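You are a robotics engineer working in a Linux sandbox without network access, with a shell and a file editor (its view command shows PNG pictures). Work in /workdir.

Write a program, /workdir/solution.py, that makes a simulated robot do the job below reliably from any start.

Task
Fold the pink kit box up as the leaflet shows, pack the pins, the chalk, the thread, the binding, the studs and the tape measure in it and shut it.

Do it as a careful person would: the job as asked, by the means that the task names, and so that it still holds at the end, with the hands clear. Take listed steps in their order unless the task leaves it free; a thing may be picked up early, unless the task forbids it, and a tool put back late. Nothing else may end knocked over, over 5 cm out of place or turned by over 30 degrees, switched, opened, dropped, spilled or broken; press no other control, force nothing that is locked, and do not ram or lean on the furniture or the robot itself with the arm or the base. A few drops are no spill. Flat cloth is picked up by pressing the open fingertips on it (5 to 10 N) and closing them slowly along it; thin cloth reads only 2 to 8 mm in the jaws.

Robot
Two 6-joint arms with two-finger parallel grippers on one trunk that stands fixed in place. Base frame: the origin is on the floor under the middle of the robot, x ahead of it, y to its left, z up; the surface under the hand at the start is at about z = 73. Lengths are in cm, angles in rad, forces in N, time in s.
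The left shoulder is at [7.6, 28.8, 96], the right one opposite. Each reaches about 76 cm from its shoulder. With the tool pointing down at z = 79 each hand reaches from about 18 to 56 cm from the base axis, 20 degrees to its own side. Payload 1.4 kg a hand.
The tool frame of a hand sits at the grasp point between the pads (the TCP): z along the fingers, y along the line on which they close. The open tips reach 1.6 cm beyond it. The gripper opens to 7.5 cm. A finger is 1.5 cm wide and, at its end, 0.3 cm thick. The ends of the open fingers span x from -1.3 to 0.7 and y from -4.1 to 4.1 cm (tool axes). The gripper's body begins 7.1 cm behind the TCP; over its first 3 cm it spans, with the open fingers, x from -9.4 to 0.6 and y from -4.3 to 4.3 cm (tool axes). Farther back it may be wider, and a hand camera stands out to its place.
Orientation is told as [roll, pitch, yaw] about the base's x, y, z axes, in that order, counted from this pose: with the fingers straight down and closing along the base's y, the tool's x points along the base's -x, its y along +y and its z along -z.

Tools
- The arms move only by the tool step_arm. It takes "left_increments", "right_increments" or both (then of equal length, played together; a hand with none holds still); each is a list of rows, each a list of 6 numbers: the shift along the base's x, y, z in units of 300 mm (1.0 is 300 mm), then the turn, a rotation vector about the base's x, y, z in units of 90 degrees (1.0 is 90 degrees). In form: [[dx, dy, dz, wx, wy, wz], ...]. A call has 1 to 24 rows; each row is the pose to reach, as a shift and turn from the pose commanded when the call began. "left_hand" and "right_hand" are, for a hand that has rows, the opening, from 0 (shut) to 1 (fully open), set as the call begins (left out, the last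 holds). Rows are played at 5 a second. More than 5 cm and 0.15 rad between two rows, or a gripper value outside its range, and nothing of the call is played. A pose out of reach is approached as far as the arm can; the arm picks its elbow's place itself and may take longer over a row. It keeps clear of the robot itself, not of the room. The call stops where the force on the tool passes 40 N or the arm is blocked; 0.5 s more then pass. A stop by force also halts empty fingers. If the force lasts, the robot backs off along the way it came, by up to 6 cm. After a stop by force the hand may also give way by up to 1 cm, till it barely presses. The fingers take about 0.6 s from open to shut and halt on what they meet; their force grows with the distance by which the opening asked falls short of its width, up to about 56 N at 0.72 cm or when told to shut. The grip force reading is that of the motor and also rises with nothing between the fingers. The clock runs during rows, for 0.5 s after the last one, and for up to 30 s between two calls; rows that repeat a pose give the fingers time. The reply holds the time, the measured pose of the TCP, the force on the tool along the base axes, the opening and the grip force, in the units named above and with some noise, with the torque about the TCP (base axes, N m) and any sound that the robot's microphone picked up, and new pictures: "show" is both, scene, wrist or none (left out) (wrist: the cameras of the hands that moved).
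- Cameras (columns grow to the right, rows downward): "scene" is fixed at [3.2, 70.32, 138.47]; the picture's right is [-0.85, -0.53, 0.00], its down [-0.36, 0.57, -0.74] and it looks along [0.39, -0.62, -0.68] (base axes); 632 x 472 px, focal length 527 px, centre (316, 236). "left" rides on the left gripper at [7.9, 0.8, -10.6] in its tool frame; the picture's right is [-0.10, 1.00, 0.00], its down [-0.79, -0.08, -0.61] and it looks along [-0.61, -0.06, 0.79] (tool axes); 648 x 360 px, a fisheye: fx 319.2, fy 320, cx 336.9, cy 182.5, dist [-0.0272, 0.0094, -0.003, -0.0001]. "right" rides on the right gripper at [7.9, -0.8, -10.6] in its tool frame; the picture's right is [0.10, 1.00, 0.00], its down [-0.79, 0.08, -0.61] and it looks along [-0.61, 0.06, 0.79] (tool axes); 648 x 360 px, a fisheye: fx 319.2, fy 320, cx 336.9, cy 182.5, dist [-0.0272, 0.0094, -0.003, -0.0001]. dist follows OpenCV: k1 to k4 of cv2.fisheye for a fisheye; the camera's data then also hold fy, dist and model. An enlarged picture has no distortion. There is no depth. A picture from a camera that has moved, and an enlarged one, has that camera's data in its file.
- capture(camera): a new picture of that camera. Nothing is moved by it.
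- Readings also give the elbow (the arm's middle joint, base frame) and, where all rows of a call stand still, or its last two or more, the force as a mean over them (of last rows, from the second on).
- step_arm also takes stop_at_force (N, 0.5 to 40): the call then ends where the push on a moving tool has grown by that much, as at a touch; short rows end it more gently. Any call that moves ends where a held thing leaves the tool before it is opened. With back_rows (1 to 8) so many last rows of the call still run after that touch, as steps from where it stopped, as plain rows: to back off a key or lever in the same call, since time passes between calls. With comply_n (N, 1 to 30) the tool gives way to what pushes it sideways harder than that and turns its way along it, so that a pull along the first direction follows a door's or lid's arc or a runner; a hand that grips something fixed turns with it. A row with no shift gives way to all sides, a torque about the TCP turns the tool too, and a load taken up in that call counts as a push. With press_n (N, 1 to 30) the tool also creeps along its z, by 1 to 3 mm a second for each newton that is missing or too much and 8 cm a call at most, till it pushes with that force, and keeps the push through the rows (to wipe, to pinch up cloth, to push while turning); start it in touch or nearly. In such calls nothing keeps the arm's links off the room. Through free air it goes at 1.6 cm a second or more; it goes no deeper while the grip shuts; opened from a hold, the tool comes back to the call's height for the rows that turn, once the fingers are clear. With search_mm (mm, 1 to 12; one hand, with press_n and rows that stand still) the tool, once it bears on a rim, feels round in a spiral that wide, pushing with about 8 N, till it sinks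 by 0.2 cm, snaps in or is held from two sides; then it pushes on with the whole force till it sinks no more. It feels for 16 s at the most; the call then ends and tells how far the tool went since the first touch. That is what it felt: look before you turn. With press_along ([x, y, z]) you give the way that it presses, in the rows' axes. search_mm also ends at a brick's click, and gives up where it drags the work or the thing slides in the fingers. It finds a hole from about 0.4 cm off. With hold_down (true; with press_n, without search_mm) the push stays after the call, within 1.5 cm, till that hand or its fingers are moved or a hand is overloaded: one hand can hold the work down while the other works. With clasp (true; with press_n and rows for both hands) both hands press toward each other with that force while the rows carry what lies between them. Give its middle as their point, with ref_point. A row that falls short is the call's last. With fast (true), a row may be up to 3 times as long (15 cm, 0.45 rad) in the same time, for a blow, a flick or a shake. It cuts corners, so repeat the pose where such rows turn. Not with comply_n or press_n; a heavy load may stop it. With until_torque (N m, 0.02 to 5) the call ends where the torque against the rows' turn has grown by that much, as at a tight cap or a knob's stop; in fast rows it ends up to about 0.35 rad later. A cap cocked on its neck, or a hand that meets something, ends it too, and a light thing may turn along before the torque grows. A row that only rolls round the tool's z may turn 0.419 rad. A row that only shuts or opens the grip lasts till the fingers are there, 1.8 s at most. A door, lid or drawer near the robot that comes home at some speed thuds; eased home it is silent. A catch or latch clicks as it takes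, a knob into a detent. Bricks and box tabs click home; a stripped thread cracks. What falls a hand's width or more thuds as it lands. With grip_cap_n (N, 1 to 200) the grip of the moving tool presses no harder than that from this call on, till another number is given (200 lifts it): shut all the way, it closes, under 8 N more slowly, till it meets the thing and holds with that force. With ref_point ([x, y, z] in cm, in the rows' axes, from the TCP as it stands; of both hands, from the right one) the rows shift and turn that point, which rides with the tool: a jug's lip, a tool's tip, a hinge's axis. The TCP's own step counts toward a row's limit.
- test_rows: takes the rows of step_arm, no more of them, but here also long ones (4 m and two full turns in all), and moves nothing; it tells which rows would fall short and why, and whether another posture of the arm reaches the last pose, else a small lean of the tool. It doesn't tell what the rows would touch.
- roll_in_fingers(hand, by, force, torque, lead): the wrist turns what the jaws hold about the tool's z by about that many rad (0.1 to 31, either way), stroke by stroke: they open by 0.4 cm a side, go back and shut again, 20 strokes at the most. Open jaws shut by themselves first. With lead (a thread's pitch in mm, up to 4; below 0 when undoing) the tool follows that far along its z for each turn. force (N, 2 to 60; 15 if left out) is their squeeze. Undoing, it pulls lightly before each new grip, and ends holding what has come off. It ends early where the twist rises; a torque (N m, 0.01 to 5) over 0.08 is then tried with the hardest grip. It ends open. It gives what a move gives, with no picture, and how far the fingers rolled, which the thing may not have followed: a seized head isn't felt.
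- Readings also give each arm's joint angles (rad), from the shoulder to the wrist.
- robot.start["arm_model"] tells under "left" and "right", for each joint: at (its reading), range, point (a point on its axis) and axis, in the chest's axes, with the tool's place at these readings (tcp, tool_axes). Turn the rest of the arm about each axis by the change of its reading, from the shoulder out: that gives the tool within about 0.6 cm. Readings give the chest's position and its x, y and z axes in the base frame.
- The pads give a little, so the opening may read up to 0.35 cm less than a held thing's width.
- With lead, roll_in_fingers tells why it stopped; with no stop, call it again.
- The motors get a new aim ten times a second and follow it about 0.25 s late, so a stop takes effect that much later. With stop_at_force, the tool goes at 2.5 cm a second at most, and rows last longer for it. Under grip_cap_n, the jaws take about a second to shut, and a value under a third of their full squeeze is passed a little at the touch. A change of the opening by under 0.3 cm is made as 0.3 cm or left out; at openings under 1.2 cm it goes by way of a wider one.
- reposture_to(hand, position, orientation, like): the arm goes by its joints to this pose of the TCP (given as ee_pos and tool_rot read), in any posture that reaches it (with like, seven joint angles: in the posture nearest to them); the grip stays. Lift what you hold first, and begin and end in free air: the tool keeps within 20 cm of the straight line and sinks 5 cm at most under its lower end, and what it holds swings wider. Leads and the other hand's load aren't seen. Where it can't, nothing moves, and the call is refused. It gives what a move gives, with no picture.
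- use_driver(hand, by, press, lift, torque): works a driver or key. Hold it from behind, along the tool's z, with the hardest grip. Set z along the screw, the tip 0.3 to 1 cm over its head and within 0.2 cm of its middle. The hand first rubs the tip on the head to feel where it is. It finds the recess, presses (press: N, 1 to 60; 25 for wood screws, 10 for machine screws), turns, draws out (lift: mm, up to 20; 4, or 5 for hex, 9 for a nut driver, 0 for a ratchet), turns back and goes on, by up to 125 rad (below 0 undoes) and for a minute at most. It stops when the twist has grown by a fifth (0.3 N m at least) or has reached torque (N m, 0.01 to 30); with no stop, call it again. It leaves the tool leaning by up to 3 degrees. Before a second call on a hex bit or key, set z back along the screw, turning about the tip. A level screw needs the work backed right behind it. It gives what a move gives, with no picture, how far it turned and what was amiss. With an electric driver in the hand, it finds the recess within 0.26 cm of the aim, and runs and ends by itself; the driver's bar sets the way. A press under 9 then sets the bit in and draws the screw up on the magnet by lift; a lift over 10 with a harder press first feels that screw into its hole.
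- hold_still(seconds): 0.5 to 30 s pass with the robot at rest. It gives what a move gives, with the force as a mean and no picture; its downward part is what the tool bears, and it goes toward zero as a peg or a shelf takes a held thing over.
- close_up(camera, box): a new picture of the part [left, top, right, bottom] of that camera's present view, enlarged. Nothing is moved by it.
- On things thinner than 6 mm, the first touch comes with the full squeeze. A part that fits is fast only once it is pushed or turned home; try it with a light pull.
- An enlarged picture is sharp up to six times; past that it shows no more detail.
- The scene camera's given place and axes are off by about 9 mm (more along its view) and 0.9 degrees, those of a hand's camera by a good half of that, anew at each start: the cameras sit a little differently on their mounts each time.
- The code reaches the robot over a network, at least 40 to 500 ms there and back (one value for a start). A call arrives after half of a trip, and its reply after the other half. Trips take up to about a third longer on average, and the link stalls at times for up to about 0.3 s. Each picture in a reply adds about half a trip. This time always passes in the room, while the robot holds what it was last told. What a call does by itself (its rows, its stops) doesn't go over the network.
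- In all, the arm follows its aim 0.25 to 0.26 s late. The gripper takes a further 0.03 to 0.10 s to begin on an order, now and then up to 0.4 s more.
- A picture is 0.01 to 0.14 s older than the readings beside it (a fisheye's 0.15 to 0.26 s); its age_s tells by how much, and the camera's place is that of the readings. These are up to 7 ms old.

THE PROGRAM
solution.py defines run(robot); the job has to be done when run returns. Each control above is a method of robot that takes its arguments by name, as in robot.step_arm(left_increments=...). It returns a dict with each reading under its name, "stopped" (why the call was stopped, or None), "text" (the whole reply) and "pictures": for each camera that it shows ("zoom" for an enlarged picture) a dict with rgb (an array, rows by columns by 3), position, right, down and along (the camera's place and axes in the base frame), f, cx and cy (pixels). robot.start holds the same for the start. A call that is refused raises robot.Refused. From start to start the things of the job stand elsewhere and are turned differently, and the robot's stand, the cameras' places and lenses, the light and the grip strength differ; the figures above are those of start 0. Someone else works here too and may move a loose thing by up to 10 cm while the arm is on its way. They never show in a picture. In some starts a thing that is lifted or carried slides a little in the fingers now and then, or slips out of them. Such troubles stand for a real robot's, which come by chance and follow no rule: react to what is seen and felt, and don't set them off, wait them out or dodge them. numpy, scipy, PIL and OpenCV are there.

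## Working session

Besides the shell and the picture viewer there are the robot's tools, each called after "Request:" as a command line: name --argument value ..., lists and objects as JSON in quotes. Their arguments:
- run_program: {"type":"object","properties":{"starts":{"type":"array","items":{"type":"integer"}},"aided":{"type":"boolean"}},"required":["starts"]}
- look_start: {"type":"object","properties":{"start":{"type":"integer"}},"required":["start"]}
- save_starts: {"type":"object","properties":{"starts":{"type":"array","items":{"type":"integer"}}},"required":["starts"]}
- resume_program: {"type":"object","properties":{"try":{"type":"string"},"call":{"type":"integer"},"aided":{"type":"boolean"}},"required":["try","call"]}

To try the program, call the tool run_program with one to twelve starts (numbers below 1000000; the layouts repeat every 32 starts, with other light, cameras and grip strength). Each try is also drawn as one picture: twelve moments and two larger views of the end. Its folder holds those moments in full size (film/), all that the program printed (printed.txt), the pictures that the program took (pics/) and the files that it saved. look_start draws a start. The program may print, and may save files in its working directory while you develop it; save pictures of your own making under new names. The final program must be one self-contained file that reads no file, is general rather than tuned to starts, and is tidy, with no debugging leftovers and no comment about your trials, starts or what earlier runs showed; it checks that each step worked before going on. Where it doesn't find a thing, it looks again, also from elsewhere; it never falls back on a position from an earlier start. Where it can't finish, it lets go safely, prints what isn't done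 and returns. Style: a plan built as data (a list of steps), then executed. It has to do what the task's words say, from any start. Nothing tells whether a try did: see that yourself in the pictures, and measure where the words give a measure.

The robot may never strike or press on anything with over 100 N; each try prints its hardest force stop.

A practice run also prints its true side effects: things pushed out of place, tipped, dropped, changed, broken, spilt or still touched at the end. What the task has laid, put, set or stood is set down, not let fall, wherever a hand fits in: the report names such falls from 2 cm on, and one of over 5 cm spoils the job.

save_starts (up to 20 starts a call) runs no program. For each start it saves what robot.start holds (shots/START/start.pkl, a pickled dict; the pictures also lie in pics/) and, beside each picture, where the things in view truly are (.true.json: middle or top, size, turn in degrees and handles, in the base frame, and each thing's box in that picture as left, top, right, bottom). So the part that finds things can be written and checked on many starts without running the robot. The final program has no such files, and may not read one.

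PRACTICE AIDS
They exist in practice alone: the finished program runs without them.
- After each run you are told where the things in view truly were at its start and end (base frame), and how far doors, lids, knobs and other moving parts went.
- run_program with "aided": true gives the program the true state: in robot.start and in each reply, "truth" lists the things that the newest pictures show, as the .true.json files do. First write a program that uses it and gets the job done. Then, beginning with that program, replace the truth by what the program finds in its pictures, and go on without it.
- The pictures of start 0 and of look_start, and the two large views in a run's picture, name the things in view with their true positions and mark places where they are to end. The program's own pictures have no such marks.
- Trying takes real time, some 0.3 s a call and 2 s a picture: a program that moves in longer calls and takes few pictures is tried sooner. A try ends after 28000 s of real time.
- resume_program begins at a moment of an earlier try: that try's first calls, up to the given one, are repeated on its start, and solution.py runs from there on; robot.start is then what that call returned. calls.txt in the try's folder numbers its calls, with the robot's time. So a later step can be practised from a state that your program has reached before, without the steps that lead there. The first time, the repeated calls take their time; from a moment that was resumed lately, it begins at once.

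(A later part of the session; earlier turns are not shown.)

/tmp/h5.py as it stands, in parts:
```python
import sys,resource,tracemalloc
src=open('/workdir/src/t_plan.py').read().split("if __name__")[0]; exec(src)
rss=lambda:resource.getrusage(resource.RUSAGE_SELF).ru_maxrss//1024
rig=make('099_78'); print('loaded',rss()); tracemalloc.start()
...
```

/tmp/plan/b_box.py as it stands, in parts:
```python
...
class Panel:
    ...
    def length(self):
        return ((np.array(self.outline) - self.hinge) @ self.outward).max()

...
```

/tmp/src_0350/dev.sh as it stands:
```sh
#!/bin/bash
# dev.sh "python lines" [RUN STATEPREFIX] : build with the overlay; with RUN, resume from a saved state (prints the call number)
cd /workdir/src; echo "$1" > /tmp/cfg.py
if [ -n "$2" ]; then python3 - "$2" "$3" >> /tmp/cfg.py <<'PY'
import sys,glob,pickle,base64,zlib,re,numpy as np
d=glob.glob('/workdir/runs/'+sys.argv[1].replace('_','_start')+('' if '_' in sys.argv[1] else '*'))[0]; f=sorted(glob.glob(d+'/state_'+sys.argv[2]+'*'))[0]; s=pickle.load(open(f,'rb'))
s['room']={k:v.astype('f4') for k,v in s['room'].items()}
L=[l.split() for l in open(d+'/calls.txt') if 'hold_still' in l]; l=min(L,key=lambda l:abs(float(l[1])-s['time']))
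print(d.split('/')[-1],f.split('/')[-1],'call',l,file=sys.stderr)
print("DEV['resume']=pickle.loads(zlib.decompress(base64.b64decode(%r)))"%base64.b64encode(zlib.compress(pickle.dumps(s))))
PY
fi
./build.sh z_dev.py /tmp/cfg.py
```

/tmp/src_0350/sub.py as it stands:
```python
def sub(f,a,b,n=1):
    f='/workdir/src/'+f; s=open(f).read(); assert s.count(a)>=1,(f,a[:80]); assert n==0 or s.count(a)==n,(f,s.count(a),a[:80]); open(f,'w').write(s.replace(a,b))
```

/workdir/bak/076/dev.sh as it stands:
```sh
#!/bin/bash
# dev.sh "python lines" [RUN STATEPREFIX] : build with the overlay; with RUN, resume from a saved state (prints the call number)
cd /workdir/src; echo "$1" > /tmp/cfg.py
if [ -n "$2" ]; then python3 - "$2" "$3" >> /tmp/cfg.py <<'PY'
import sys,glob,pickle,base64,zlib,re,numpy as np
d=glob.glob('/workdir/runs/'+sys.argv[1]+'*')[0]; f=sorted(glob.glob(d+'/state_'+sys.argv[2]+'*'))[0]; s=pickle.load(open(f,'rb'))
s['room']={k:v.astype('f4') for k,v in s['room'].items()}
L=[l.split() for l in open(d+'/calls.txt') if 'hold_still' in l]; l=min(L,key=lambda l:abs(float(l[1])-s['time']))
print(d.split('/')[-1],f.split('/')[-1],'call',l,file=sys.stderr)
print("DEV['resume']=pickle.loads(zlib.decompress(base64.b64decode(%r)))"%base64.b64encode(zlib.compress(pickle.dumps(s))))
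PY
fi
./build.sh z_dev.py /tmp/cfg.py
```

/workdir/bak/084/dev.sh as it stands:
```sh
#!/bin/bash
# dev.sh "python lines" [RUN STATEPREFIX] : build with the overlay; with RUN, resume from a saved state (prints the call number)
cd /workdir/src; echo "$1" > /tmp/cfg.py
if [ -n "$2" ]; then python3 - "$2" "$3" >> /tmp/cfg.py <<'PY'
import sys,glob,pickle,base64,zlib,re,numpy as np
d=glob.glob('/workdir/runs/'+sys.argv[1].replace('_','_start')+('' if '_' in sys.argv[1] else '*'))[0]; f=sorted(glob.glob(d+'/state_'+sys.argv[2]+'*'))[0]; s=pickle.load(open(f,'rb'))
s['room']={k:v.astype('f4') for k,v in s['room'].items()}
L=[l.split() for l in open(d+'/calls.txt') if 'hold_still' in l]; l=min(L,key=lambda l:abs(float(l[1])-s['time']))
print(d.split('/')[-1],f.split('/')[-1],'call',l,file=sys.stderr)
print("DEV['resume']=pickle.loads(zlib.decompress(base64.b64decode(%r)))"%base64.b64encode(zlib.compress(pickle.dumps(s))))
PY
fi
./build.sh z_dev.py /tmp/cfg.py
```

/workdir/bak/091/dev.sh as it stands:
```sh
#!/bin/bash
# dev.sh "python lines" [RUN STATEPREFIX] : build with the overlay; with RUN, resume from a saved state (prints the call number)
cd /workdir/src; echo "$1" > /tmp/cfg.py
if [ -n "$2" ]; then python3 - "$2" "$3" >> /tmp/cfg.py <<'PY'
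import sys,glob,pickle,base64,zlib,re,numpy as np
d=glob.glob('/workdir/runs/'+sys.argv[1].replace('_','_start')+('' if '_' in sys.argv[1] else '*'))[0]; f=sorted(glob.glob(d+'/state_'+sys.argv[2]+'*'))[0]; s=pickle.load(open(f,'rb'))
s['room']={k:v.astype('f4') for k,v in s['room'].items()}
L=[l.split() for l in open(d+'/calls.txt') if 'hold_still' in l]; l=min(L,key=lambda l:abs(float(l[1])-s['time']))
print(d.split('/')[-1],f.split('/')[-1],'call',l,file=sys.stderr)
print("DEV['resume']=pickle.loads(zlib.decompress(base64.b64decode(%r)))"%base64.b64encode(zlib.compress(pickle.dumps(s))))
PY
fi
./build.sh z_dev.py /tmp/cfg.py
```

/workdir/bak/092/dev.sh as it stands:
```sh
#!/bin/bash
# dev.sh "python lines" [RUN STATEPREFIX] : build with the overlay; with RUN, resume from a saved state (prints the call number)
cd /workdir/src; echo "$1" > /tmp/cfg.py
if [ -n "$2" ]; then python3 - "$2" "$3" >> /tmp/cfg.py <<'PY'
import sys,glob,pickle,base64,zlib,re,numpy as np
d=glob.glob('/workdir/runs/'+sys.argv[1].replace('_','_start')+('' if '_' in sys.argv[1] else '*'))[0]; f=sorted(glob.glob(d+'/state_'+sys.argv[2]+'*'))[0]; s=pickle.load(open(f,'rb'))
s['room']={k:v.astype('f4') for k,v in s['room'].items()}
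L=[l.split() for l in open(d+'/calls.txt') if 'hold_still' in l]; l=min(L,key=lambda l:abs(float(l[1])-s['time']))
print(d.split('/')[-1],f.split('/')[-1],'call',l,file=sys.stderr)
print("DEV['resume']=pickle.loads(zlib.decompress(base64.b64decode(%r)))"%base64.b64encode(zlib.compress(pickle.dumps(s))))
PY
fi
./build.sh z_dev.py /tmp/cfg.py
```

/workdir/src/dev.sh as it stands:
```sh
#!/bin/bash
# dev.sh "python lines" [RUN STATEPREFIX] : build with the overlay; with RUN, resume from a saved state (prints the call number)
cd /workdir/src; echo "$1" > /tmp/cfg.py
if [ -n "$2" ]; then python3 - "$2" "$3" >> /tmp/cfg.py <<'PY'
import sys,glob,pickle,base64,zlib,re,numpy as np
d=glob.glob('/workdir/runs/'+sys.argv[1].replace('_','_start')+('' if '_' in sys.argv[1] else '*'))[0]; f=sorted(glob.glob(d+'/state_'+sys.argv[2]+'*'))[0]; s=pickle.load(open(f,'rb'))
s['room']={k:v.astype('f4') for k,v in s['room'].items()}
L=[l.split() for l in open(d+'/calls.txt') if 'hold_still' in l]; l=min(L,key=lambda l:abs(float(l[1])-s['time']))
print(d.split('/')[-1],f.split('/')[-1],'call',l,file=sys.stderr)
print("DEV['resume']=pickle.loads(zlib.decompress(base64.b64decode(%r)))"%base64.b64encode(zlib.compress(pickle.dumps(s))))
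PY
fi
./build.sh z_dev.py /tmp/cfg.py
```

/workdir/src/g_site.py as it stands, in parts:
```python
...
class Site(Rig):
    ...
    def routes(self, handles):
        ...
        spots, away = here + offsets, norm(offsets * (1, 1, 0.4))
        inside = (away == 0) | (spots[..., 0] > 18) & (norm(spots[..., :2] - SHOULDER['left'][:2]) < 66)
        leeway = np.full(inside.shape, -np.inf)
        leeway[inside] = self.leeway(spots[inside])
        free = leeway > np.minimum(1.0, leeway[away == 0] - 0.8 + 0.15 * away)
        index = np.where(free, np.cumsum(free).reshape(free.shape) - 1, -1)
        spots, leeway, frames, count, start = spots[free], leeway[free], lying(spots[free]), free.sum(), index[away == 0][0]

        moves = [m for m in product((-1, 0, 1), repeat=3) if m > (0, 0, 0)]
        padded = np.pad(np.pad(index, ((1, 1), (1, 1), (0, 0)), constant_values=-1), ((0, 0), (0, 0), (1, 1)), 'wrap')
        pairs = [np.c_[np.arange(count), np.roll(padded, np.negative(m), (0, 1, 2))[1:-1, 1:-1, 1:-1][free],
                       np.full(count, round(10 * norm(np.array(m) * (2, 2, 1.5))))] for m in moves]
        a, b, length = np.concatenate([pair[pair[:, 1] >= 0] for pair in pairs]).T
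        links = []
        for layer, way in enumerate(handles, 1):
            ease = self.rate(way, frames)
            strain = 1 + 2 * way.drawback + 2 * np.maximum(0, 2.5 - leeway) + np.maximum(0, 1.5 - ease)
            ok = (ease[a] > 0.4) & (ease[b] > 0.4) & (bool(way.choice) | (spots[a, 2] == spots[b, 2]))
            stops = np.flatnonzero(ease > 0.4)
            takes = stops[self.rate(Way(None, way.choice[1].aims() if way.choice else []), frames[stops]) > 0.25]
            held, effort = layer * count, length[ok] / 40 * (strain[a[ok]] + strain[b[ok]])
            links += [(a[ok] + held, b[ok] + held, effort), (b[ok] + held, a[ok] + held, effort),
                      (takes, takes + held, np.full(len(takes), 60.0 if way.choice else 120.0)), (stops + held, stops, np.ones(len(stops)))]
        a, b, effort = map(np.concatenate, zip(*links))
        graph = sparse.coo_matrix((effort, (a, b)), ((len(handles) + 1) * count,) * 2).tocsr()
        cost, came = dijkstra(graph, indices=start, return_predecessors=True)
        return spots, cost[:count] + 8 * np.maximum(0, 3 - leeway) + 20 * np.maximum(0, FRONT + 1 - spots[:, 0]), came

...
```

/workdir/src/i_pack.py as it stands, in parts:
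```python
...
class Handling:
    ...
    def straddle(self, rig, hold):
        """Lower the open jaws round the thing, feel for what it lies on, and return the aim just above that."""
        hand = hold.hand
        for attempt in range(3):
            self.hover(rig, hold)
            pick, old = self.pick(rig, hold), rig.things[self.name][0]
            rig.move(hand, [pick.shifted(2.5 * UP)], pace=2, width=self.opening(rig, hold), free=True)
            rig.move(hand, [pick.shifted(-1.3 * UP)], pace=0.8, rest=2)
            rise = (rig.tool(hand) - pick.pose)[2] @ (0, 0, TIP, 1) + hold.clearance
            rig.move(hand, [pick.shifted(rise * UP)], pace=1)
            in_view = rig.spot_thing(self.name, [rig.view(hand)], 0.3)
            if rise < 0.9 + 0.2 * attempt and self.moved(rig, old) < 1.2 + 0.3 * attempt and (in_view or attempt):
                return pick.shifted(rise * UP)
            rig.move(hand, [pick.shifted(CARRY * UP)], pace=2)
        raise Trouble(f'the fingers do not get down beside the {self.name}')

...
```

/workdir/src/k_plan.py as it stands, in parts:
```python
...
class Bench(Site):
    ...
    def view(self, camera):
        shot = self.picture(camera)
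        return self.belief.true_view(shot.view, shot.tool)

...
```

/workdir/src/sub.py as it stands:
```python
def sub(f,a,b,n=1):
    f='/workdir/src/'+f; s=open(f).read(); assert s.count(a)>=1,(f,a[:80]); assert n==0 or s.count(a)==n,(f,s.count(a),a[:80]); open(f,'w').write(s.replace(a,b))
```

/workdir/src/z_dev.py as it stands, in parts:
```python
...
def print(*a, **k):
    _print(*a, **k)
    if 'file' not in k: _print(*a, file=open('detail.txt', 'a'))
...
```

```bash
cd /workdir; d=$(ls -d runs/1*_start115 | tail -1); echo $d; ./det $(basename $d | sed s/_start/_/) | head -50; src/dev.sh "DEV.update(stop=31)" 104_114 22
```

```text
runs/108_start115
1626 == 22 packing the chalk Hold(hand='right', pitch=-24, turn=180, cant=0) 2.0
1630 thing chalk True [0.05] [-0.5 0.3 0.8] 
1630 thing binding True [0.03] [-0.5 0.6 -1. ] 
1636 thing chalk True [0.15, 0.48] [-0.4 0.5 0.6] 
1636 rise 0.02 room 4.7 [-0.12, -0.07, -0.06]
1645 see r 0.79 (33,12,3) e[-0.3 0.4 -0.1] wt=79/84 iw=99/95
1652 see r 0.88 (33,12,3) e[-0.3 0.4 -0. ]
1652 thing chalk True [0.22, 1.62] [-0.4 0.6 1.3] [5.8 4. 90.3]
1655 == 24 packing the thread Hold(hand='right', pitch=-12, turn=180, cant=0) 2.0
1661 thing thread True [0.05] [-0.2 0.3 0.3] 
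1666 thing thread True [0.05, 0.53] [-0.4 0.2 2. ] 
1666 rise 0.03 room 5.3 [0.26, -0.04, 0.34]
1676 see r 0.98 (33,12,3) e[-0.3 0.4 -0.2]
1684 see r 0.97 (33,12,3) e[-0.2 0.4 -0.2]
1684 thing thread True [0.28, 0.58] [-0.3 0.6 1.9] [6.1 -2.7 92.1]
1686 == 26 packing the binding Hold(hand='right', pitch=-24, turn=180, cant=0) 2.0
1690 thing binding True [0.02, 0.1] [-0.3 0.4 0. ] 
1696 thing binding True [0.16, 0.51] [-0.4 0.4 1.5] 
1696 rise 0.04 room 8.1 [0.02, 0.06, 0.13]
1706 see r 0.80 (33,12,3) e[-0.3 0.4 -0.3]
1713 see r 0.83 (33,12,3) e[-0.2 0.4 -0.4]
1713 thing binding False [0.75, 1.16] [-0.4 0.1 -0.3] [-6.2 3.7 90. ]
1729 thing binding True [0.06, 0.93, 1.45, 2.24] [-0.5 0.2 1.2] [-6.4 3.8 91.6]
1732 == 28 packing the studs Hold(hand='right', pitch=0, turn=120, cant=0) 2.0
1747 thing studs True [0.03] [-0.6 0.5 -0. ] 
1753 thing studs True [0.03] [-0.4 0.3 -0. ] 
1753 rise 0.02 room 7.6 [0.05, -0.07, -0.02]
1768 see r 1.00 (33,12,3) e[-0.3 0.4 -0.1]
1776 see r 1.00 (33,12,3) e[-0.3 0.4 -0.2]
1776 thing studs True [0.09, 0.22] [-0.3 0.4 0. ] [0.1 -2.9 -2. ]
1779 == 30 packing the tape measure Hold(hand='right', pitch=-12, turn=90, cant=0) 2.0
1790 thing tape measure True [0.04] [-0.5 0.3 -0. ] 
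1796 thing tape measure True [0.04] [-0.6 0.3 -0. ] 
1796 rise 0.07 room 21.4 [0.13, -0.11, 0.14]
1811 see r 0.95 (33,12,3) e[-0.4 0.4 -0.2]
1818 see r 0.98 (33,12,3) e[-0.3 0.4 -0.3]
1818 thing tape measure True [0.25, 0.25] [-0.4 0.4 0. ] [-0.3 3.8 -1.1]
stopped
cpu 11
2696 ../solution.py104_start114 state_22_1416.7.pkl call ['583', '1416.7', 's', 'hold_still']
```

Request:
resume_program --try "104_start114" --call 583 --aided true

```text
start 114: the program ran to its end; ended at 1666 s after 123 calls; force stops 0; side effects: none; picture: runs/109_start114/film.png
truly, at the start (base frame, cm): pink kit box middle [42.4, 15.1, 73.1], turned -88.0 degrees; pins middle [56.7, -8.7, 74.8], turned -57.0 degrees; pink kit box inside top [42.6, 15.1, 73.3], turned -88.0 degrees; chalk middle [53.6, -21.5, 74.7], turned -67.0 degrees; thread middle [41.0, -17.6, 74.8], turned -53.0 degrees; binding middle [45.8, -26.0, 74.8], turned -64.0 degrees; studs middle [61.4, -17.1, 74.8], turned -61.0 degrees; tape measure middle [49.0, -13.3, 74.8], turned -61.0 degrees; pink kit box right front ear middle [32.1, 1.7, 73.1], turned to -0.0 degrees (shut 90.0, open 0.0); pink kit box front wall middle [31.9, 14.8, 73.1], turned to -0.0 degrees (shut 90.0, open 0.0); pink kit box wall top middle [29.1, 14.7, 73.1], turned to -0.0 degrees (shut 90.0, open 0.0); pink kit box inner wall middle [26.4, 14.6, 73.1], turned to -0.0 degrees (shut 90.0, open 0.0); pink kit box right side middle [42.9, 2.0, 73.1], turned to 0.0 degrees (shut 90.0, open 0.0); pink kit box left front ear middle [31.3, 27.8, 73.1], turned to -0.0 degrees (shut 90.0, open 0.0); pink kit box right back ear middle [53.4, 2.4, 73.1], turned to 0.0 degrees (shut 90.0, open 0.0); pink kit box back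 wall middle [53.0, 15.5, 73.1], turned to -0.0 degrees (shut 90.0, open 0.0)
truly, at the end (base frame, cm): pink kit box middle [38.2, 2.4, 73.1], turned 11.0 degrees; pins middle [32.6, -1.8, 74.2], turned -78.0 degrees; pink kit box inside top [38.1, 2.6, 73.3], turned 11.0 degrees; chalk middle [43.0, 7.5, 74.1], turned -79.0 degrees; thread middle [44.6, 0.8, 74.2], turned -79.0 degrees; binding middle [31.2, 5.1, 74.2], turned -79.0 degrees; studs middle [38.7, -0.6, 74.2], turned 131.0 degrees; tape measure middle [37.0, 6.2, 74.2], turned 130.0 degrees; pink kit box left back ear middle [28.8, 8.7, 75.6], turned to 85.3 degrees (shut 90.0, open 0.0); pink kit box back wall middle [36.1, 12.8, 73.1], turned to 0.0 degrees (shut 90.0, open 0.0); pink kit box right back ear middle [44.5, 11.6, 75.6], turned to 89.6 degrees (shut 90.0, open 0.0); pink kit box wall top middle [39.7, -5.3, 78.0], turned to 84.2 degrees (shut 90.0, open 0.0); pink kit box inner wall middle [39.6, -4.9, 75.7], turned to 94.9 degrees (shut 90.0, open 0.0); pink kit box left side middle [27.7, 0.3, 75.6], turned to 89.6 degrees (shut 90.0, open 0.0); pink kit box right side middle [48.6, 4.5, 75.6], turned to 89.0 degrees (shut 90.0, open 0.0); pink kit box front wall middle [39.8, -5.6, 75.6], turned to 89.4 degrees (shut 90.0, open 0.0)
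truly, parts that move: pink kit box right front ear turns from 90 (shut) to 0 (open) degrees: -0 at the start, -0 to 89.6 on the way, 89.6 at the end; pink kit box front wall turns from 90 (shut) to 0 (open) degrees: -0 at the start, -0 to 89.4 on the way, 89.4 at the end; pink kit box wall top turns from 90 (shut) to 0 (open) degrees: -0 at the start, -0 to 84.2 on the way, 84.2 at the end; pink kit box inner wall turns from 90 (shut) to 0 (open) degrees: -0 at the start, -0 to 94.9 on the way, 94.9 at the end; pink kit box right side turns from 90 (shut) to 0 (open) degrees: 0 at the start, 0 to 89 on the way, 89 at the end; pink kit box left front ear turns from 90 (shut) to 0 (open) degrees: -0 at the start, -0 to -0 on the way, -0 at the end; pink kit box right back ear turns from 90 (shut) to 0 (open) degrees: 0 at the start, 0 to 89.6 on the way, 89.6 at the end; pink kit box back wall turns from 90 (shut) to 0 (open) degrees: -0 at the start, -0 to -0 on the way, 0 at the end
While packing the studs: the studs lay elsewhere
stopped
cpu 14
```

```bash
cd /workdir; d=$(ls -d runs/1*_start114 | tail -1); echo $d; ./det $(basename $d | sed s/_start/_/) | head -60
```

```text
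runs/109_start114
1418 == 22 packing the chalk Hold(hand='right', pitch=-12, turn=0, cant=0) 1.8
1422 thing chalk True [0.05, 0.42] [0.5 -1. 0.5] 
1427 thing chalk True [0.14, 0.38] [0.7 -1. 1.9] 
1431 thing chalk True [0.15, 0.6] [0.5 -0.6 -1.2] 
1431 thing binding True [0.05] [0.5 -0.4 2.6] 
1436 thing chalk False [0.33, 0.61] [0.5 -0.6 -1.2] 
1436 rise -0.22 room 1.7 [0.07, 0.14, 0.08]
1445 see r 0.85 (39,2,11) e[0.4 -0.2 -0.1] iw=100/95
1452 see r 0.92 (39,2,11) e[0.4 -0.2 -0.1]
1452 thing chalk True [0.17, 0.74] [0.7 -0.4 -0.8] [5.9 3.9 449.3]
1454 == 24 packing the thread Hold(hand='right', pitch=0, turn=0, cant=0) 2.0
1459 thing thread True [0.04] [0.6 -0.6 -0.3] 
1464 thing thread True [0.09] [0.6 -0.7 -0.4] 
1464 rise -0.16 room 4.8 [0.02, -0.06, -0.11]
1474 see r 0.94 (39,2,11) e[0.4 -0.2 -0. ]
1481 see r 0.94 (39,2,11) e[0.4 -0.2 -0.1]
1481 thing thread True [0.08, 0.12] [0.4 -0.3 -0.3] [6. -2.9 449.8]
1483 == 26 packing the binding Hold(hand='right', pitch=0, turn=0, cant=0) 2.0
1487 thing binding True [0.03] [0.4 -0.7 -0. ] 
1492 thing binding True [0.11, 0.26] [0.4 -0.8 -0.4] 
1492 rise -0.17 room 10.4 [0.07, -0.02, 0.24]
1502 see r 0.82 (39,2,11) e[0.3 -0.2 -0.2]
1509 see r 0.86 (39,2,11) e[0.4 -0.3 -0.3]
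1509 thing binding True [0.04] [0.4 -0.3 0.9] [-6.4 3.9 451.2]
1511 == 28 packing the studs Hold(hand='right', pitch=0, turn=90, cant=-7) 2.0
1520 thing studs True [0.03] [0.4 -0.5 0. ] 
While packing the studs: the studs lay elsewhere
1584 see llrrs 0.86 (38,2,11) e[0.3 -0.2 -0.5]
1589 == 28 packing the studs Hold(hand='right', pitch=0, turn=90, cant=-10) 2.0
1596 thing studs True [0.03] [0.4 -0.3 0. ] 
1601 thing studs True [0.03] [0.3 -0.2 0. ] 
1601 rise -0.1 room 9.5 [-0.1, 0.05, 0.14]
1616 see r 1.00 (39,2,11) e[0.3 -0.2 -0.2]
1623 see r 1.00 (39,2,11) e[0.3 -0.3 -0.2]
1623 thing studs True [0.07, 0.13] [0.5 -0.3 -0. ] [0.1 -3.1 349. ]
1625 == 30 packing the tape measure Hold(hand='right', pitch=0, turn=90, cant=0) 2.0
1636 thing tape measure True [0.05] [0.3 0. 0. ] 
1641 thing tape measure True [0.04] [0.3 0.1 0. ] 
1641 rise -0.1 room 9.5 [0.06, -0.05, -0.21]
1658 see r 0.97 (39,2,11) e[0.3 -0.3 -0.3]
1664 see r 1.00 (39,2,11) e[0.3 -0.3 -0.3]
1664 thing tape measure True [0.21, 0.21] [0.6 -0.6 -0. ] [-0.3 3.7 343.4]
stopped
cpu 14
```

```bash
cd /workdir; cat /tmp/h5.py; python3 - <<'EOF'
import sys; sys.path.insert(0,'/workdir/src')
from sub import sub
sub('i_pack.py',"[rig.view(hand)], 0.3)","[rig.view(hand)], 0.45)")
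EOF
free -m; nproc; python3 /tmp/h5.py
```

```text
import sys,resource,tracemalloc
src=open('/workdir/src/t_plan.py').read().split("if __name__")[0]; exec(src)
rss=lambda:resource.getrusage(resource.RUSAGE_SELF).ru_maxrss//1024
rig=make('099_78'); print('loaded',rss()); tracemalloc.start()
def peak(tag): print(tag,[v>>20 for v in tracemalloc.get_traced_memory()],rss()); tracemalloc.reset_peak()
plan=make_plan('left','right')
for k in (0,1):
    H=rig.handles(); spots,cost,_=rig.routes(H); peak(f'routes {len(H)} {len(spots)}')
    w,s=rig.best_spot(spots,cost,plan[k:2]); peak('best'); rig.belief.expect(plan[k].outcome)
rig.belief.expect({'left side':85,'right side':85}); H=rig.handles(); spots,cost,_=rig.routes(H); peak(f'routes {len(H)} {len(spots)}')
w,s=rig.best_spot(spots,cost,plan[4:]); peak('best')
               total        used        free      shared  buff/cache   available
Mem:            3984         378        3297          13         553        3606
Swap:              0           0           0
2
loaded 193
routes 8 11886 [0, 46] 214
best [0, 3] 214
routes 22 11968 [1, 154] 322
best [1, 17] 322
routes 24 12988 [1, 222] 387
best [1, 124] 387
```

```bash
cd /workdir; python3 - <<'EOF'
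import sys; sys.path.insert(0,'/workdir/src')
from sub import sub
sub('g_site.py',"""        a, b, length = np.concatenate([pair[pair[:, 1] >= 0] for pair in pairs]).T
        links = []
        for layer, way in enumerate(handles, 1):
""","""        a, b, length = np.concatenate([pair[pair[:, 1] >= 0] for pair in pairs], dtype=np.int32).T
        blocks = [[None] * (len(handles) + 1) for _ in range(len(handles) + 1)]
        for layer, way in enumerate(handles, 1):
""")
sub('g_site.py',"""            held, effort = layer * count, length[ok] / 40 * (strain[a[ok]] + strain[b[ok]])
            links += [(a[ok] + held, b[ok] + held, effort), (b[ok] + held, a[ok] + held, effort),
                      (takes, takes + held, np.full(len(takes), 60.0 if way.choice else 120.0)), (stops + held, stops, np.ones(len(stops)))]
        a, b, effort = map(np.concatenate, zip(*links))
        graph = sparse.coo_matrix((effort, (a, b)), ((len(handles) + 1) * count,) * 2).tocsr()
        cost, came = dijkstra(graph, indices=start, return_predecessors=True)
""","""            slides = links(a[ok], b[ok], length[ok] / 40 * (strain[a[ok]] + strain[b[ok]]))
            blocks[layer][layer], blocks[layer][0] = slides + slides.T, links(stops, stops, 1)
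            blocks[0][layer] = links(takes, takes, 60 if way.choice else 120)
        blocks = [[links([], [], 0) if block is None else block for block in row] for row in blocks]
        cost, came = dijkstra(sparse.bmat(blocks, 'csr'), indices=start, return_predecessors=True)
""")
sub('g_site.py',"""        moves = [m for m in product((-1, 0, 1), repeat=3) if m > (0, 0, 0)]
""","""        def links(starts, ends, efforts):
            return sparse.csr_matrix((efforts * np.ones(len(starts)), (starts, ends)), (count, count))

        moves = [m for m in product((-1, 0, 1), repeat=3) if m > (0, 0, 0)]
""")
sub('g_site.py',"""        blocks = [[None] * (len(handles) + 1) for _ in range(len(handles) + 1)]
""","""        blocks = [[links([], [], 0)] * (len(handles) + 1) for _ in range(len(handles) + 1)]
""")
sub('g_site.py',"""        blocks = [[links([], [], 0) if block is None else block for block in row] for row in blocks]
""","")
EOF
python3 /tmp/h5.py; python3 -c "import scipy; print(scipy.__version__)"; cat src/t_plan.py | tail -25
```

```text
loaded 193
routes 8 11886 [0, 35] 205
best [0, 3] 205
routes 22 11968 [1, 98] 265
best [1, 17] 265
routes 24 12988 [1, 137] 305
best [1, 124] 359
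1.16.1
    if '_' in s:
        G={'__name__':'x'}; exec(open('/workdir/src/t_room.py').read(),G); r,_=G['fresh'](s); rig=Bench(r.robot); rig.room=Room.__new__(Room); rig.room.__dict__.update(r.room.__dict__); rig.belief=Belief(r.belief.x,r.belief.P); rig.things=r.things; return rig
    s=int(s)
    class R: start=pickle.load(open(f'/workdir/shots/{s}/start.pkl','rb'))
    spot,room,places,tr=ROOMS[s]; rig=Bench(R); rig.room=Room.__new__(Room); rig.room.__dict__.update(room); rig.belief.expect_spot(spot)
    for n,p in zip(THINGS,places): rig.things[n]=np.array([*p,tr.get(n,tr['binding'])['yaw']]),.9
    return rig
if __name__=='__main__':
  for s in sys.argv[1:]:
    rig=make(s); plan=best_plan(rig); out=f'{s} {rig.belief.spot}:'; t0=time.time(); legs=[]
    def slide(h,path):
        global out
        rig.belief.expect_spot(path[-1]); out+=f" >{'drag' if not h.choice else ''}({path[-1][0]:.0f},{path[-1][1]:.0f},{wrap(path[-1][2]):.0f})"; legs.append(1)
        if h.choice: rig.belief.expect({h.choice[0]:max(50,rig.belief.angles[h.choice[0]])})
    rig.slide=slide
    for k,st in enumerate(plan):
        if st.done(rig): continue
        try: rig.prepare(plan[k:]); r=rig.choose(st.ways(rig,rig.belief.angles),rig.frame)[0]; out+=f' {type(st).__name__[:2]}'+(f'{r:.1f}' if r<1 else '')
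        except Trouble as e: out+=f' !!{type(st).__name__}'
        if st.outcome: rig.belief.expect(st.outcome)
        if isinstance(st,Pack): rig.packed[st.name]=0
        if isinstance(st,Fetch):
            w=rig.choose(st.ways(rig,rig.belief.angles),rig.frame)[1]
            if w and w.choice: rig.things[st.name]=w.choice[1],0; out+=f'{w.choice[1]}'
    print(out,len(legs),'legs',round(time.time()-t0),'s',flush=True)
```

```bash
cd /workdir; (timeout 500 python3 src/t_plan.py 100_66 099_78 & timeout 500 python3 src/t_plan.py 098_61 100_68; wait) 2>&1 | cut -c1-600
```

```text
Traceback (most recent call last):
  File "<string>", line 1058, in call
AttributeError: type object 'R' has no attribute 'step_arm'

During handling of the above exception, another exception occurred:

Traceback (most recent call last):
  File "/workdir/src/t_plan.py", line 15, in <module>
    rig=make(s); plan=best_plan(rig); out=f'{s} {rig.belief.spot}:'; t0=time.time(); legs=[]
                      ~~~~~~~~~^^^^^
  File "<string>", line 2513, in best_plan
  File "<string>", line 2417, in tour
  File "<string>", line 1179, in park
  File "<string>", line 1166, in fly
  File "<string>", line 1080, in move
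  File "<string>", line 1086, in pursue
  File "<string>", line 1092, in play
  File "<string>", line 1059, in call
AttributeError: type object 'R' has no attribute 'Refused'
098_61 [ 32.12  21.33 -61.35]: Pr >(32,27,-103) Fo Pr Fo >(38,29,179) Ea Ea Pr Ra Ro Ea Ea >(58,13,65) Pr Fo0.7 Pr Fo >(44,11,23) Pr Fo Pa >(30,11,-37) Pa Pa Pa Pa Pa >(38,11,11) Cr Sh 6 legs 56 s
100_68 [ 31.09  17.74 -54.67]: >drag(27,28,-55) Pr >(33,34,107) Fo Pr Fo >(35,40,-175) Ea >(29,40,-157) Ea >(27,30,-85) >(33,30,11) Pr >(33,38,143) >(29,34,173) Ra0.7 Ro0.7 >(37,42,-175) Ea Ea Pr0.9 >(59,24,83) Fo Pr >(53,24,89) Fo0.9 >(45,22,35) Pr Fo Pa Pa Fe[ 30.   0. -45.] Pa Pa Pa Pa >(33,16,11) Cr0.4 Sh0.4 13 legs 57 s
```

```bash
cd /workdir; mkdir -p bak/093; cp src/*.py bak/093/; src/dev.sh "DEV.update()"
```

```text
2696 ../solution.py
```

Request:
run_program --starts '[117,118,119,120,121,122,123,124,125,126,127,128]' --aided true

```text
start 117: the program ran to its end; ended at 1815 s after 713 calls; force stops 0; side effects: none; picture: runs/110_start117/film.png
truly, at the start (base frame, cm): pink kit box middle [43.5, 19.1, 73.1], turned 28.0 degrees; pins middle [41.3, -17.6, 74.8], turned -73.0 degrees; pink kit box inside top [43.5, 19.2, 73.3], turned 28.0 degrees; chalk middle [34.7, -28.9, 74.7], turned -83.0 degrees; thread middle [23.8, -21.6, 74.8], turned -69.0 degrees; binding middle [25.9, -31.0, 74.8], turned -80.0 degrees; studs middle [43.5, -26.9, 74.8], turned -77.0 degrees; tape measure middle [32.6, -19.8, 74.8], turned -77.0 degrees; small work board middle [33.6, -24.3, 73.4], turned -77.0 degrees; pink kit box left front ear middle [37.1, 3.5, 73.1], turned to -0.0 degrees (shut 90.0, open 0.0); pink kit box left side middle [32.0, 13.0, 73.1],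 turned to 0.0 degrees (shut 90.0, open 0.0); pink kit box left back ear middle [27.1, 22.3, 73.1], turned to 0.0 degrees (shut 90.0, open 0.0); pink kit box front wall middle [48.5, 9.8, 73.1], turned to -0.0 degrees (shut 90.0, open 0.0); pink kit box wall top middle [49.8, 7.3, 73.1], turned to -0.0 degrees (shut 90.0, open 0.0); pink kit box inner wall middle [51.1, 5.0, 73.1], turned to -0.0 degrees (shut 90.0, open 0.0); pink kit box back wall middle [38.6, 28.4, 73.1], turned to -0.0 degrees (shut 90.0, open 0.0)
truly, at the end (base frame, cm): pink kit box middle [36.4, 7.1, 73.1], turned 4.0 degrees; small work board middle [33.6, -24.2, 73.4], turned -77.0 degrees; pink kit box back wall middle [35.8, 15.3, 75.6], turned to 87.5 degrees (shut 90.0, open 0.0); pink kit box lid middle [36.3, 7.8, 77.7], turned to 94.4 degrees (shut 90.0, open 0.0); pink kit box left back ear middle [27.9, 14.3, 75.5], turned to 89.4 degrees (shut 90.0, open 0.0); pink kit box right lid wing middle [46.4, 8.2, 75.8], turned to 92.2 degrees (shut 90.0, open 0.0); pink kit box right side middle [47.0, 7.8, 75.6], turned to 89.5 degrees (shut 90.0, open 0.0); pink kit box wall top middle [36.9, -0.8, 78.0], turned to 81.1 degrees (shut 90.0, open 0.0); pink kit box left lid wing middle [26.2, 6.8, 75.8], turned to 92.4 degrees (shut 90.0, open 0.0); pink kit box left side middle [25.7, 6.3, 75.6], turned to 89.9 degrees (shut 90.0, open 0.0); pink kit box front wall middle [36.9, -1.1, 75.6], turned to 89.5 degrees (shut 90.0, open 0.0); pink kit box inner wall middle [36.9, -0.4, 75.7], turned to 98.0 degrees (shut 90.0, open 0.0); kit box leaflet middle [76.4, 26.1, 86.3], turned -81.0 degrees
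truly, parts that move: pink kit box left front ear turns from 90 (shut) to 0 (open) degrees: -0 at the start, -16.8 to 147.8 on the way, 89.6 at the end; pink kit box left side turns from 90 (shut) to 0 (open) degrees: 0 at the start, 0 to 143.5 on the way, 89.9 at the end; pink kit box left back ear turns from 90 (shut) to 0 (open) degrees: 0 at the start, -17.1 to 147.7 on the way, 89.4 at the end; pink kit box front wall turns from 90 (shut) to 0 (open) degrees: -0 at the start, -0.2 to 90.7 on the way, 89.5 at the end; pink kit box wall top turns from 90 (shut) to 0 (open) degrees: -0 at the start, -1.6 to 82.5 on the way, 81.1 at the end; pink kit box inner wall turns from 90 (shut) to 0 (open) degrees: -0 at the start, -0 to 126.5 on the way, 98 at the end; pink kit box back wall turns from 90 (shut) to 0 (open) degrees: -0 at the start, -1.3 to 90.5 on the way, 87.5 at the end; pink kit box lid turns from 90 (shut) to 0 (open) degrees: 0 at the start, -0.1 to 94.4 on the way, 94.4 at the end
While folding the lid flap: the flap lies too flat
The box is folded, packed and shut.
cpu 136

start 118: the program ran to its end; ended at 2013 s after 742 calls; force stops 0; side effects: none; picture: runs/110_start118/film.png
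truly, at the start (base frame, cm): pink kit box middle [51.9, 24.2, 73.1], turned -15.0 degrees; pins middle [47.0, -24.7, 74.8], turned 176.0 degrees; pink kit box inside top [51.9, 24.4, 73.3], turned -15.0 degrees; chalk middle [38.9, -14.4, 74.7], turned 166.0 degrees; thread middle [49.7, -6.9, 74.8], turned 180.0 degrees; binding middle [40.2, -5.5, 74.8], turned 169.0 degrees; studs middle [37.5, -23.3, 74.8], turned 172.0 degrees; tape measure middle [48.2, -15.8, 74.8], turned 172.0 degrees; small work board middle [43.6, -15.1, 73.4], turned 172.0 degrees; pink kit box left front ear middle [36.5, 17.1, 73.1], turned to -0.0 degrees (shut 90.0, open 0.0); pink kit box left side middle [39.2, 27.5, 73.1], turned to 0.0 degrees (shut 90.0, open 0.0); pink kit box inner wall middle [47.8, 8.7, 73.1], turned to -0.0 degrees (shut 90.0, open 0.0); pink kit box wall top middle [48.5, 11.3, 73.1], turned to -0.0 degrees (shut 90.0, open 0.0); pink kit box front wall middle [49.2, 14.0, 73.1], turned to -0.0 degrees (shut 90.0, open 0.0); pink kit box left back ear middle [41.9, 37.7, 73.1], turned to 0.0 degrees (shut 90.0, open 0.0); pink kit box back wall middle [54.5, 34.4, 73.1], turned to -0.0 degrees (shut 90.0, open 0.0)
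truly, at the end (base frame, cm): pink kit box middle [32.0, 11.5, 73.1], turned 2.0 degrees; pink kit box back wall middle [31.7, 19.7, 75.6], turned to 87.5 degrees (shut 90.0, open 0.0); pink kit box lid middle [32.0, 12.2, 77.7], turned to 94.0 degrees (shut 90.0, open 0.0); pink kit box right lid wing middle [42.1, 12.3, 75.9], turned to 92.5 degrees (shut 90.0, open 0.0); pink kit box right side middle [42.7, 11.8, 75.6], turned to 89.5 degrees (shut 90.0, open 0.0); pink kit box left back ear middle [23.8, 19.1, 75.6], turned to 89.4 degrees (shut 90.0, open 0.0); small work board middle [43.6, -15.2, 73.4], turned 172.0 degrees; pink kit box wall top middle [32.3, 3.6, 78.0], turned to 82.2 degrees (shut 90.0, open 0.0); pink kit box left lid wing middle [21.9, 11.6, 75.9], turned to 92.4 degrees (shut 90.0, open 0.0); pink kit box left side middle [21.3, 11.1, 75.6], turned to 89.5 degrees (shut 90.0, open 0.0); pink kit box inner wall middle [32.2, 4.0, 75.7], turned to 96.9 degrees (shut 90.0, open 0.0); pink kit box front wall middle [32.3, 3.3, 75.6], turned to 89.4 degrees (shut 90.0, open 0.0); pink kit box left front ear middle [24.5, 3.4, 75.6], turned to 89.6 degrees (shut 90.0, open 0.0)
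truly, parts that move: pink kit box left front ear turns from 90 (shut) to 0 (open) degrees: -0 at the start, -18.2 to 147.9 on the way, 89.6 at the end; pink kit box left side turns from 90 (shut) to 0 (open) degrees: 0 at the start, 0 to 144 on the way, 89.5 at the end; pink kit box inner wall turns from 90 (shut) to 0 (open) degrees: -0 at the start, -0.1 to 127.7 on the way, 96.9 at the end; pink kit box wall top turns from 90 (shut) to 0 (open) degrees: -0 at the start, -0.6 to 83.5 on the way, 82.2 at the end; pink kit box front wall turns from 90 (shut) to 0 (open) degrees: -0 at the start, -0.3 to 90.6 on the way, 89.4 at the end; pink kit box left back ear turns from 90 (shut) to 0 (open) degrees: 0 at the start, -18.5 to 147.3 on the way, 89.4 at the end; pink kit box back wall turns from 90 (shut) to 0 (open) degrees: -0 at the start, -0.9 to 90.5 on the way, 87.5 at the end; pink kit box left lid wing turns from 90 (shut) to 0 (open) degrees: 0 at the start, 0 to 156.4 on the way, 92.4 at the end
While packing the chalk: the chalk lay elsewhere
The box is folded, packed and shut.
cpu 164

start 119: the program ran to its end; ended at 1754 s after 751 calls; force stops 0; side effects: none; picture: runs/110_start119/film.png
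truly, at the start (base frame, cm): pink kit box middle [37.2, 20.1, 73.1], turned -67.0 degrees; pins middle [42.0, -29.5, 74.8], turned -153.0 degrees; pink kit box inside top [37.3, 20.2, 73.3], turned -67.0 degrees; chalk middle [29.7, -24.9, 74.7], turned -163.0 degrees; thread middle [35.1, -12.9, 74.8], turned -149.0 degrees; binding middle [26.3, -16.6, 74.8], turned -160.0 degrees; studs middle [33.2, -33.2, 74.8], turned -157.0 degrees; tape measure middle [38.4, -21.3, 74.8], turned -157.0 degrees; pink kit box right front ear middle [32.4, 3.9, 73.1], turned to -0.0 degrees (shut 90.0, open 0.0); pink kit box inner wall middle [22.4, 13.8, 73.1], turned to -0.0 degrees (shut 90.0, open 0.0); pink kit box wall top middle [24.9, 14.9, 73.1], turned to -0.0 degrees (shut 90.0, open 0.0); pink kit box front wall middle [27.4, 16.0, 73.1], turned to -0.0 degrees (shut 90.0, open 0.0); small work board middle [34.2, -23.0, 73.4], turned -157.0 degrees; pink kit box right side middle [42.3, 8.1, 73.1], turned to 0.0 degrees (shut 90.0, open 0.0); pink kit box left front ear middle [22.2, 27.9, 73.1], turned to -0.0 degrees (shut 90.0, open 0.0); pink kit box right back ear middle [51.9, 12.2, 73.1], turned to 0.0 degrees (shut 90.0, open 0.0)
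truly, at the end (base frame, cm): pink kit box middle [39.0, 5.3, 73.1], turned 8.0 degrees; pink kit box inside top [39.0, 5.5, 73.3], turned 8.0 degrees; small work board middle [34.2, -23.0, 73.4], turned -157.0 degrees; pink kit box back wall middle [37.8, 13.5, 75.6], turned to 87.4 degrees (shut 90.0, open 0.0); pink kit box lid middle [38.9, 6.0, 77.9], turned to 93.0 degrees (shut 90.0, open 0.0); pink kit box left back ear middle [30.0, 12.0, 75.6], turned to 89.4 degrees (shut 90.0, open 0.0); pink kit box right lid wing middle [48.9, 7.1, 76.0], turned to 92.8 degrees (shut 90.0, open 0.0); pink kit box wall top middle [40.1, -2.5, 78.0], turned to 82.3 degrees (shut 90.0, open 0.0); pink kit box right side middle [49.6, 6.8, 75.6], turned to 89.3 degrees (shut 90.0, open 0.0); pink kit box front wall middle [40.1, -2.8, 75.6], turned to 89.4 degrees (shut 90.0, open 0.0); pink kit box left lid wing middle [28.9, 4.3, 76.0], turned to 91.9 degrees (shut 90.0, open 0.0); pink kit box inner wall middle [40.0, -2.1, 75.7], turned to 96.8 degrees (shut 90.0, open 0.0); pink kit box lid flap middle [40.0, -1.6, 75.9], turned to 86.6 degrees (shut 90.0, open 0.0); pink kit box left side middle [28.4, 3.8, 75.6], turned to 89.3 degrees (shut 90.0, open 0.0)
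truly, parts that move: pink kit box right front ear turns from 90 (shut) to 0 (open) degrees: -0 at the start, -19.2 to 154.9 on the way, 89.6 at the end; pink kit box inner wall turns from 90 (shut) to 0 (open) degrees: -0 at the start, -0.2 to 125.7 on the way, 96.8 at the end; pink kit box wall top turns from 90 (shut) to 0 (open) degrees: -0 at the start, -0 to 83.5 on the way, 82.3 at the end; pink kit box front wall turns from 90 (shut) to 0 (open) degrees: -0 at the start, -0.2 to 90.6 on the way, 89.4 at the end; pink kit box right side turns from 90 (shut) to 0 (open) degrees: 0 at the start, 0 to 144.4 on the way, 89.3 at the end; pink kit box left front ear turns from 90 (shut) to 0 (open) degrees: -0 at the start, -14.4 to 147.1 on the way, 89.6 at the end; pink kit box right back ear turns from 90 (shut) to 0 (open) degrees: 0 at the start, -19.5 to 154.3 on the way, 89.4 at the end; pink kit box left back ear turns from 90 (shut) to 0 (open) degrees: 0 at the start, -14.6 to 145.3 on the way, 89.4 at the end
The box is folded, packed and shut.
cpu 148

start 120: the program ran to its end; ended at 1539 s after 628 calls; force stops 0; side effects: none; picture: runs/110_start120/film.png
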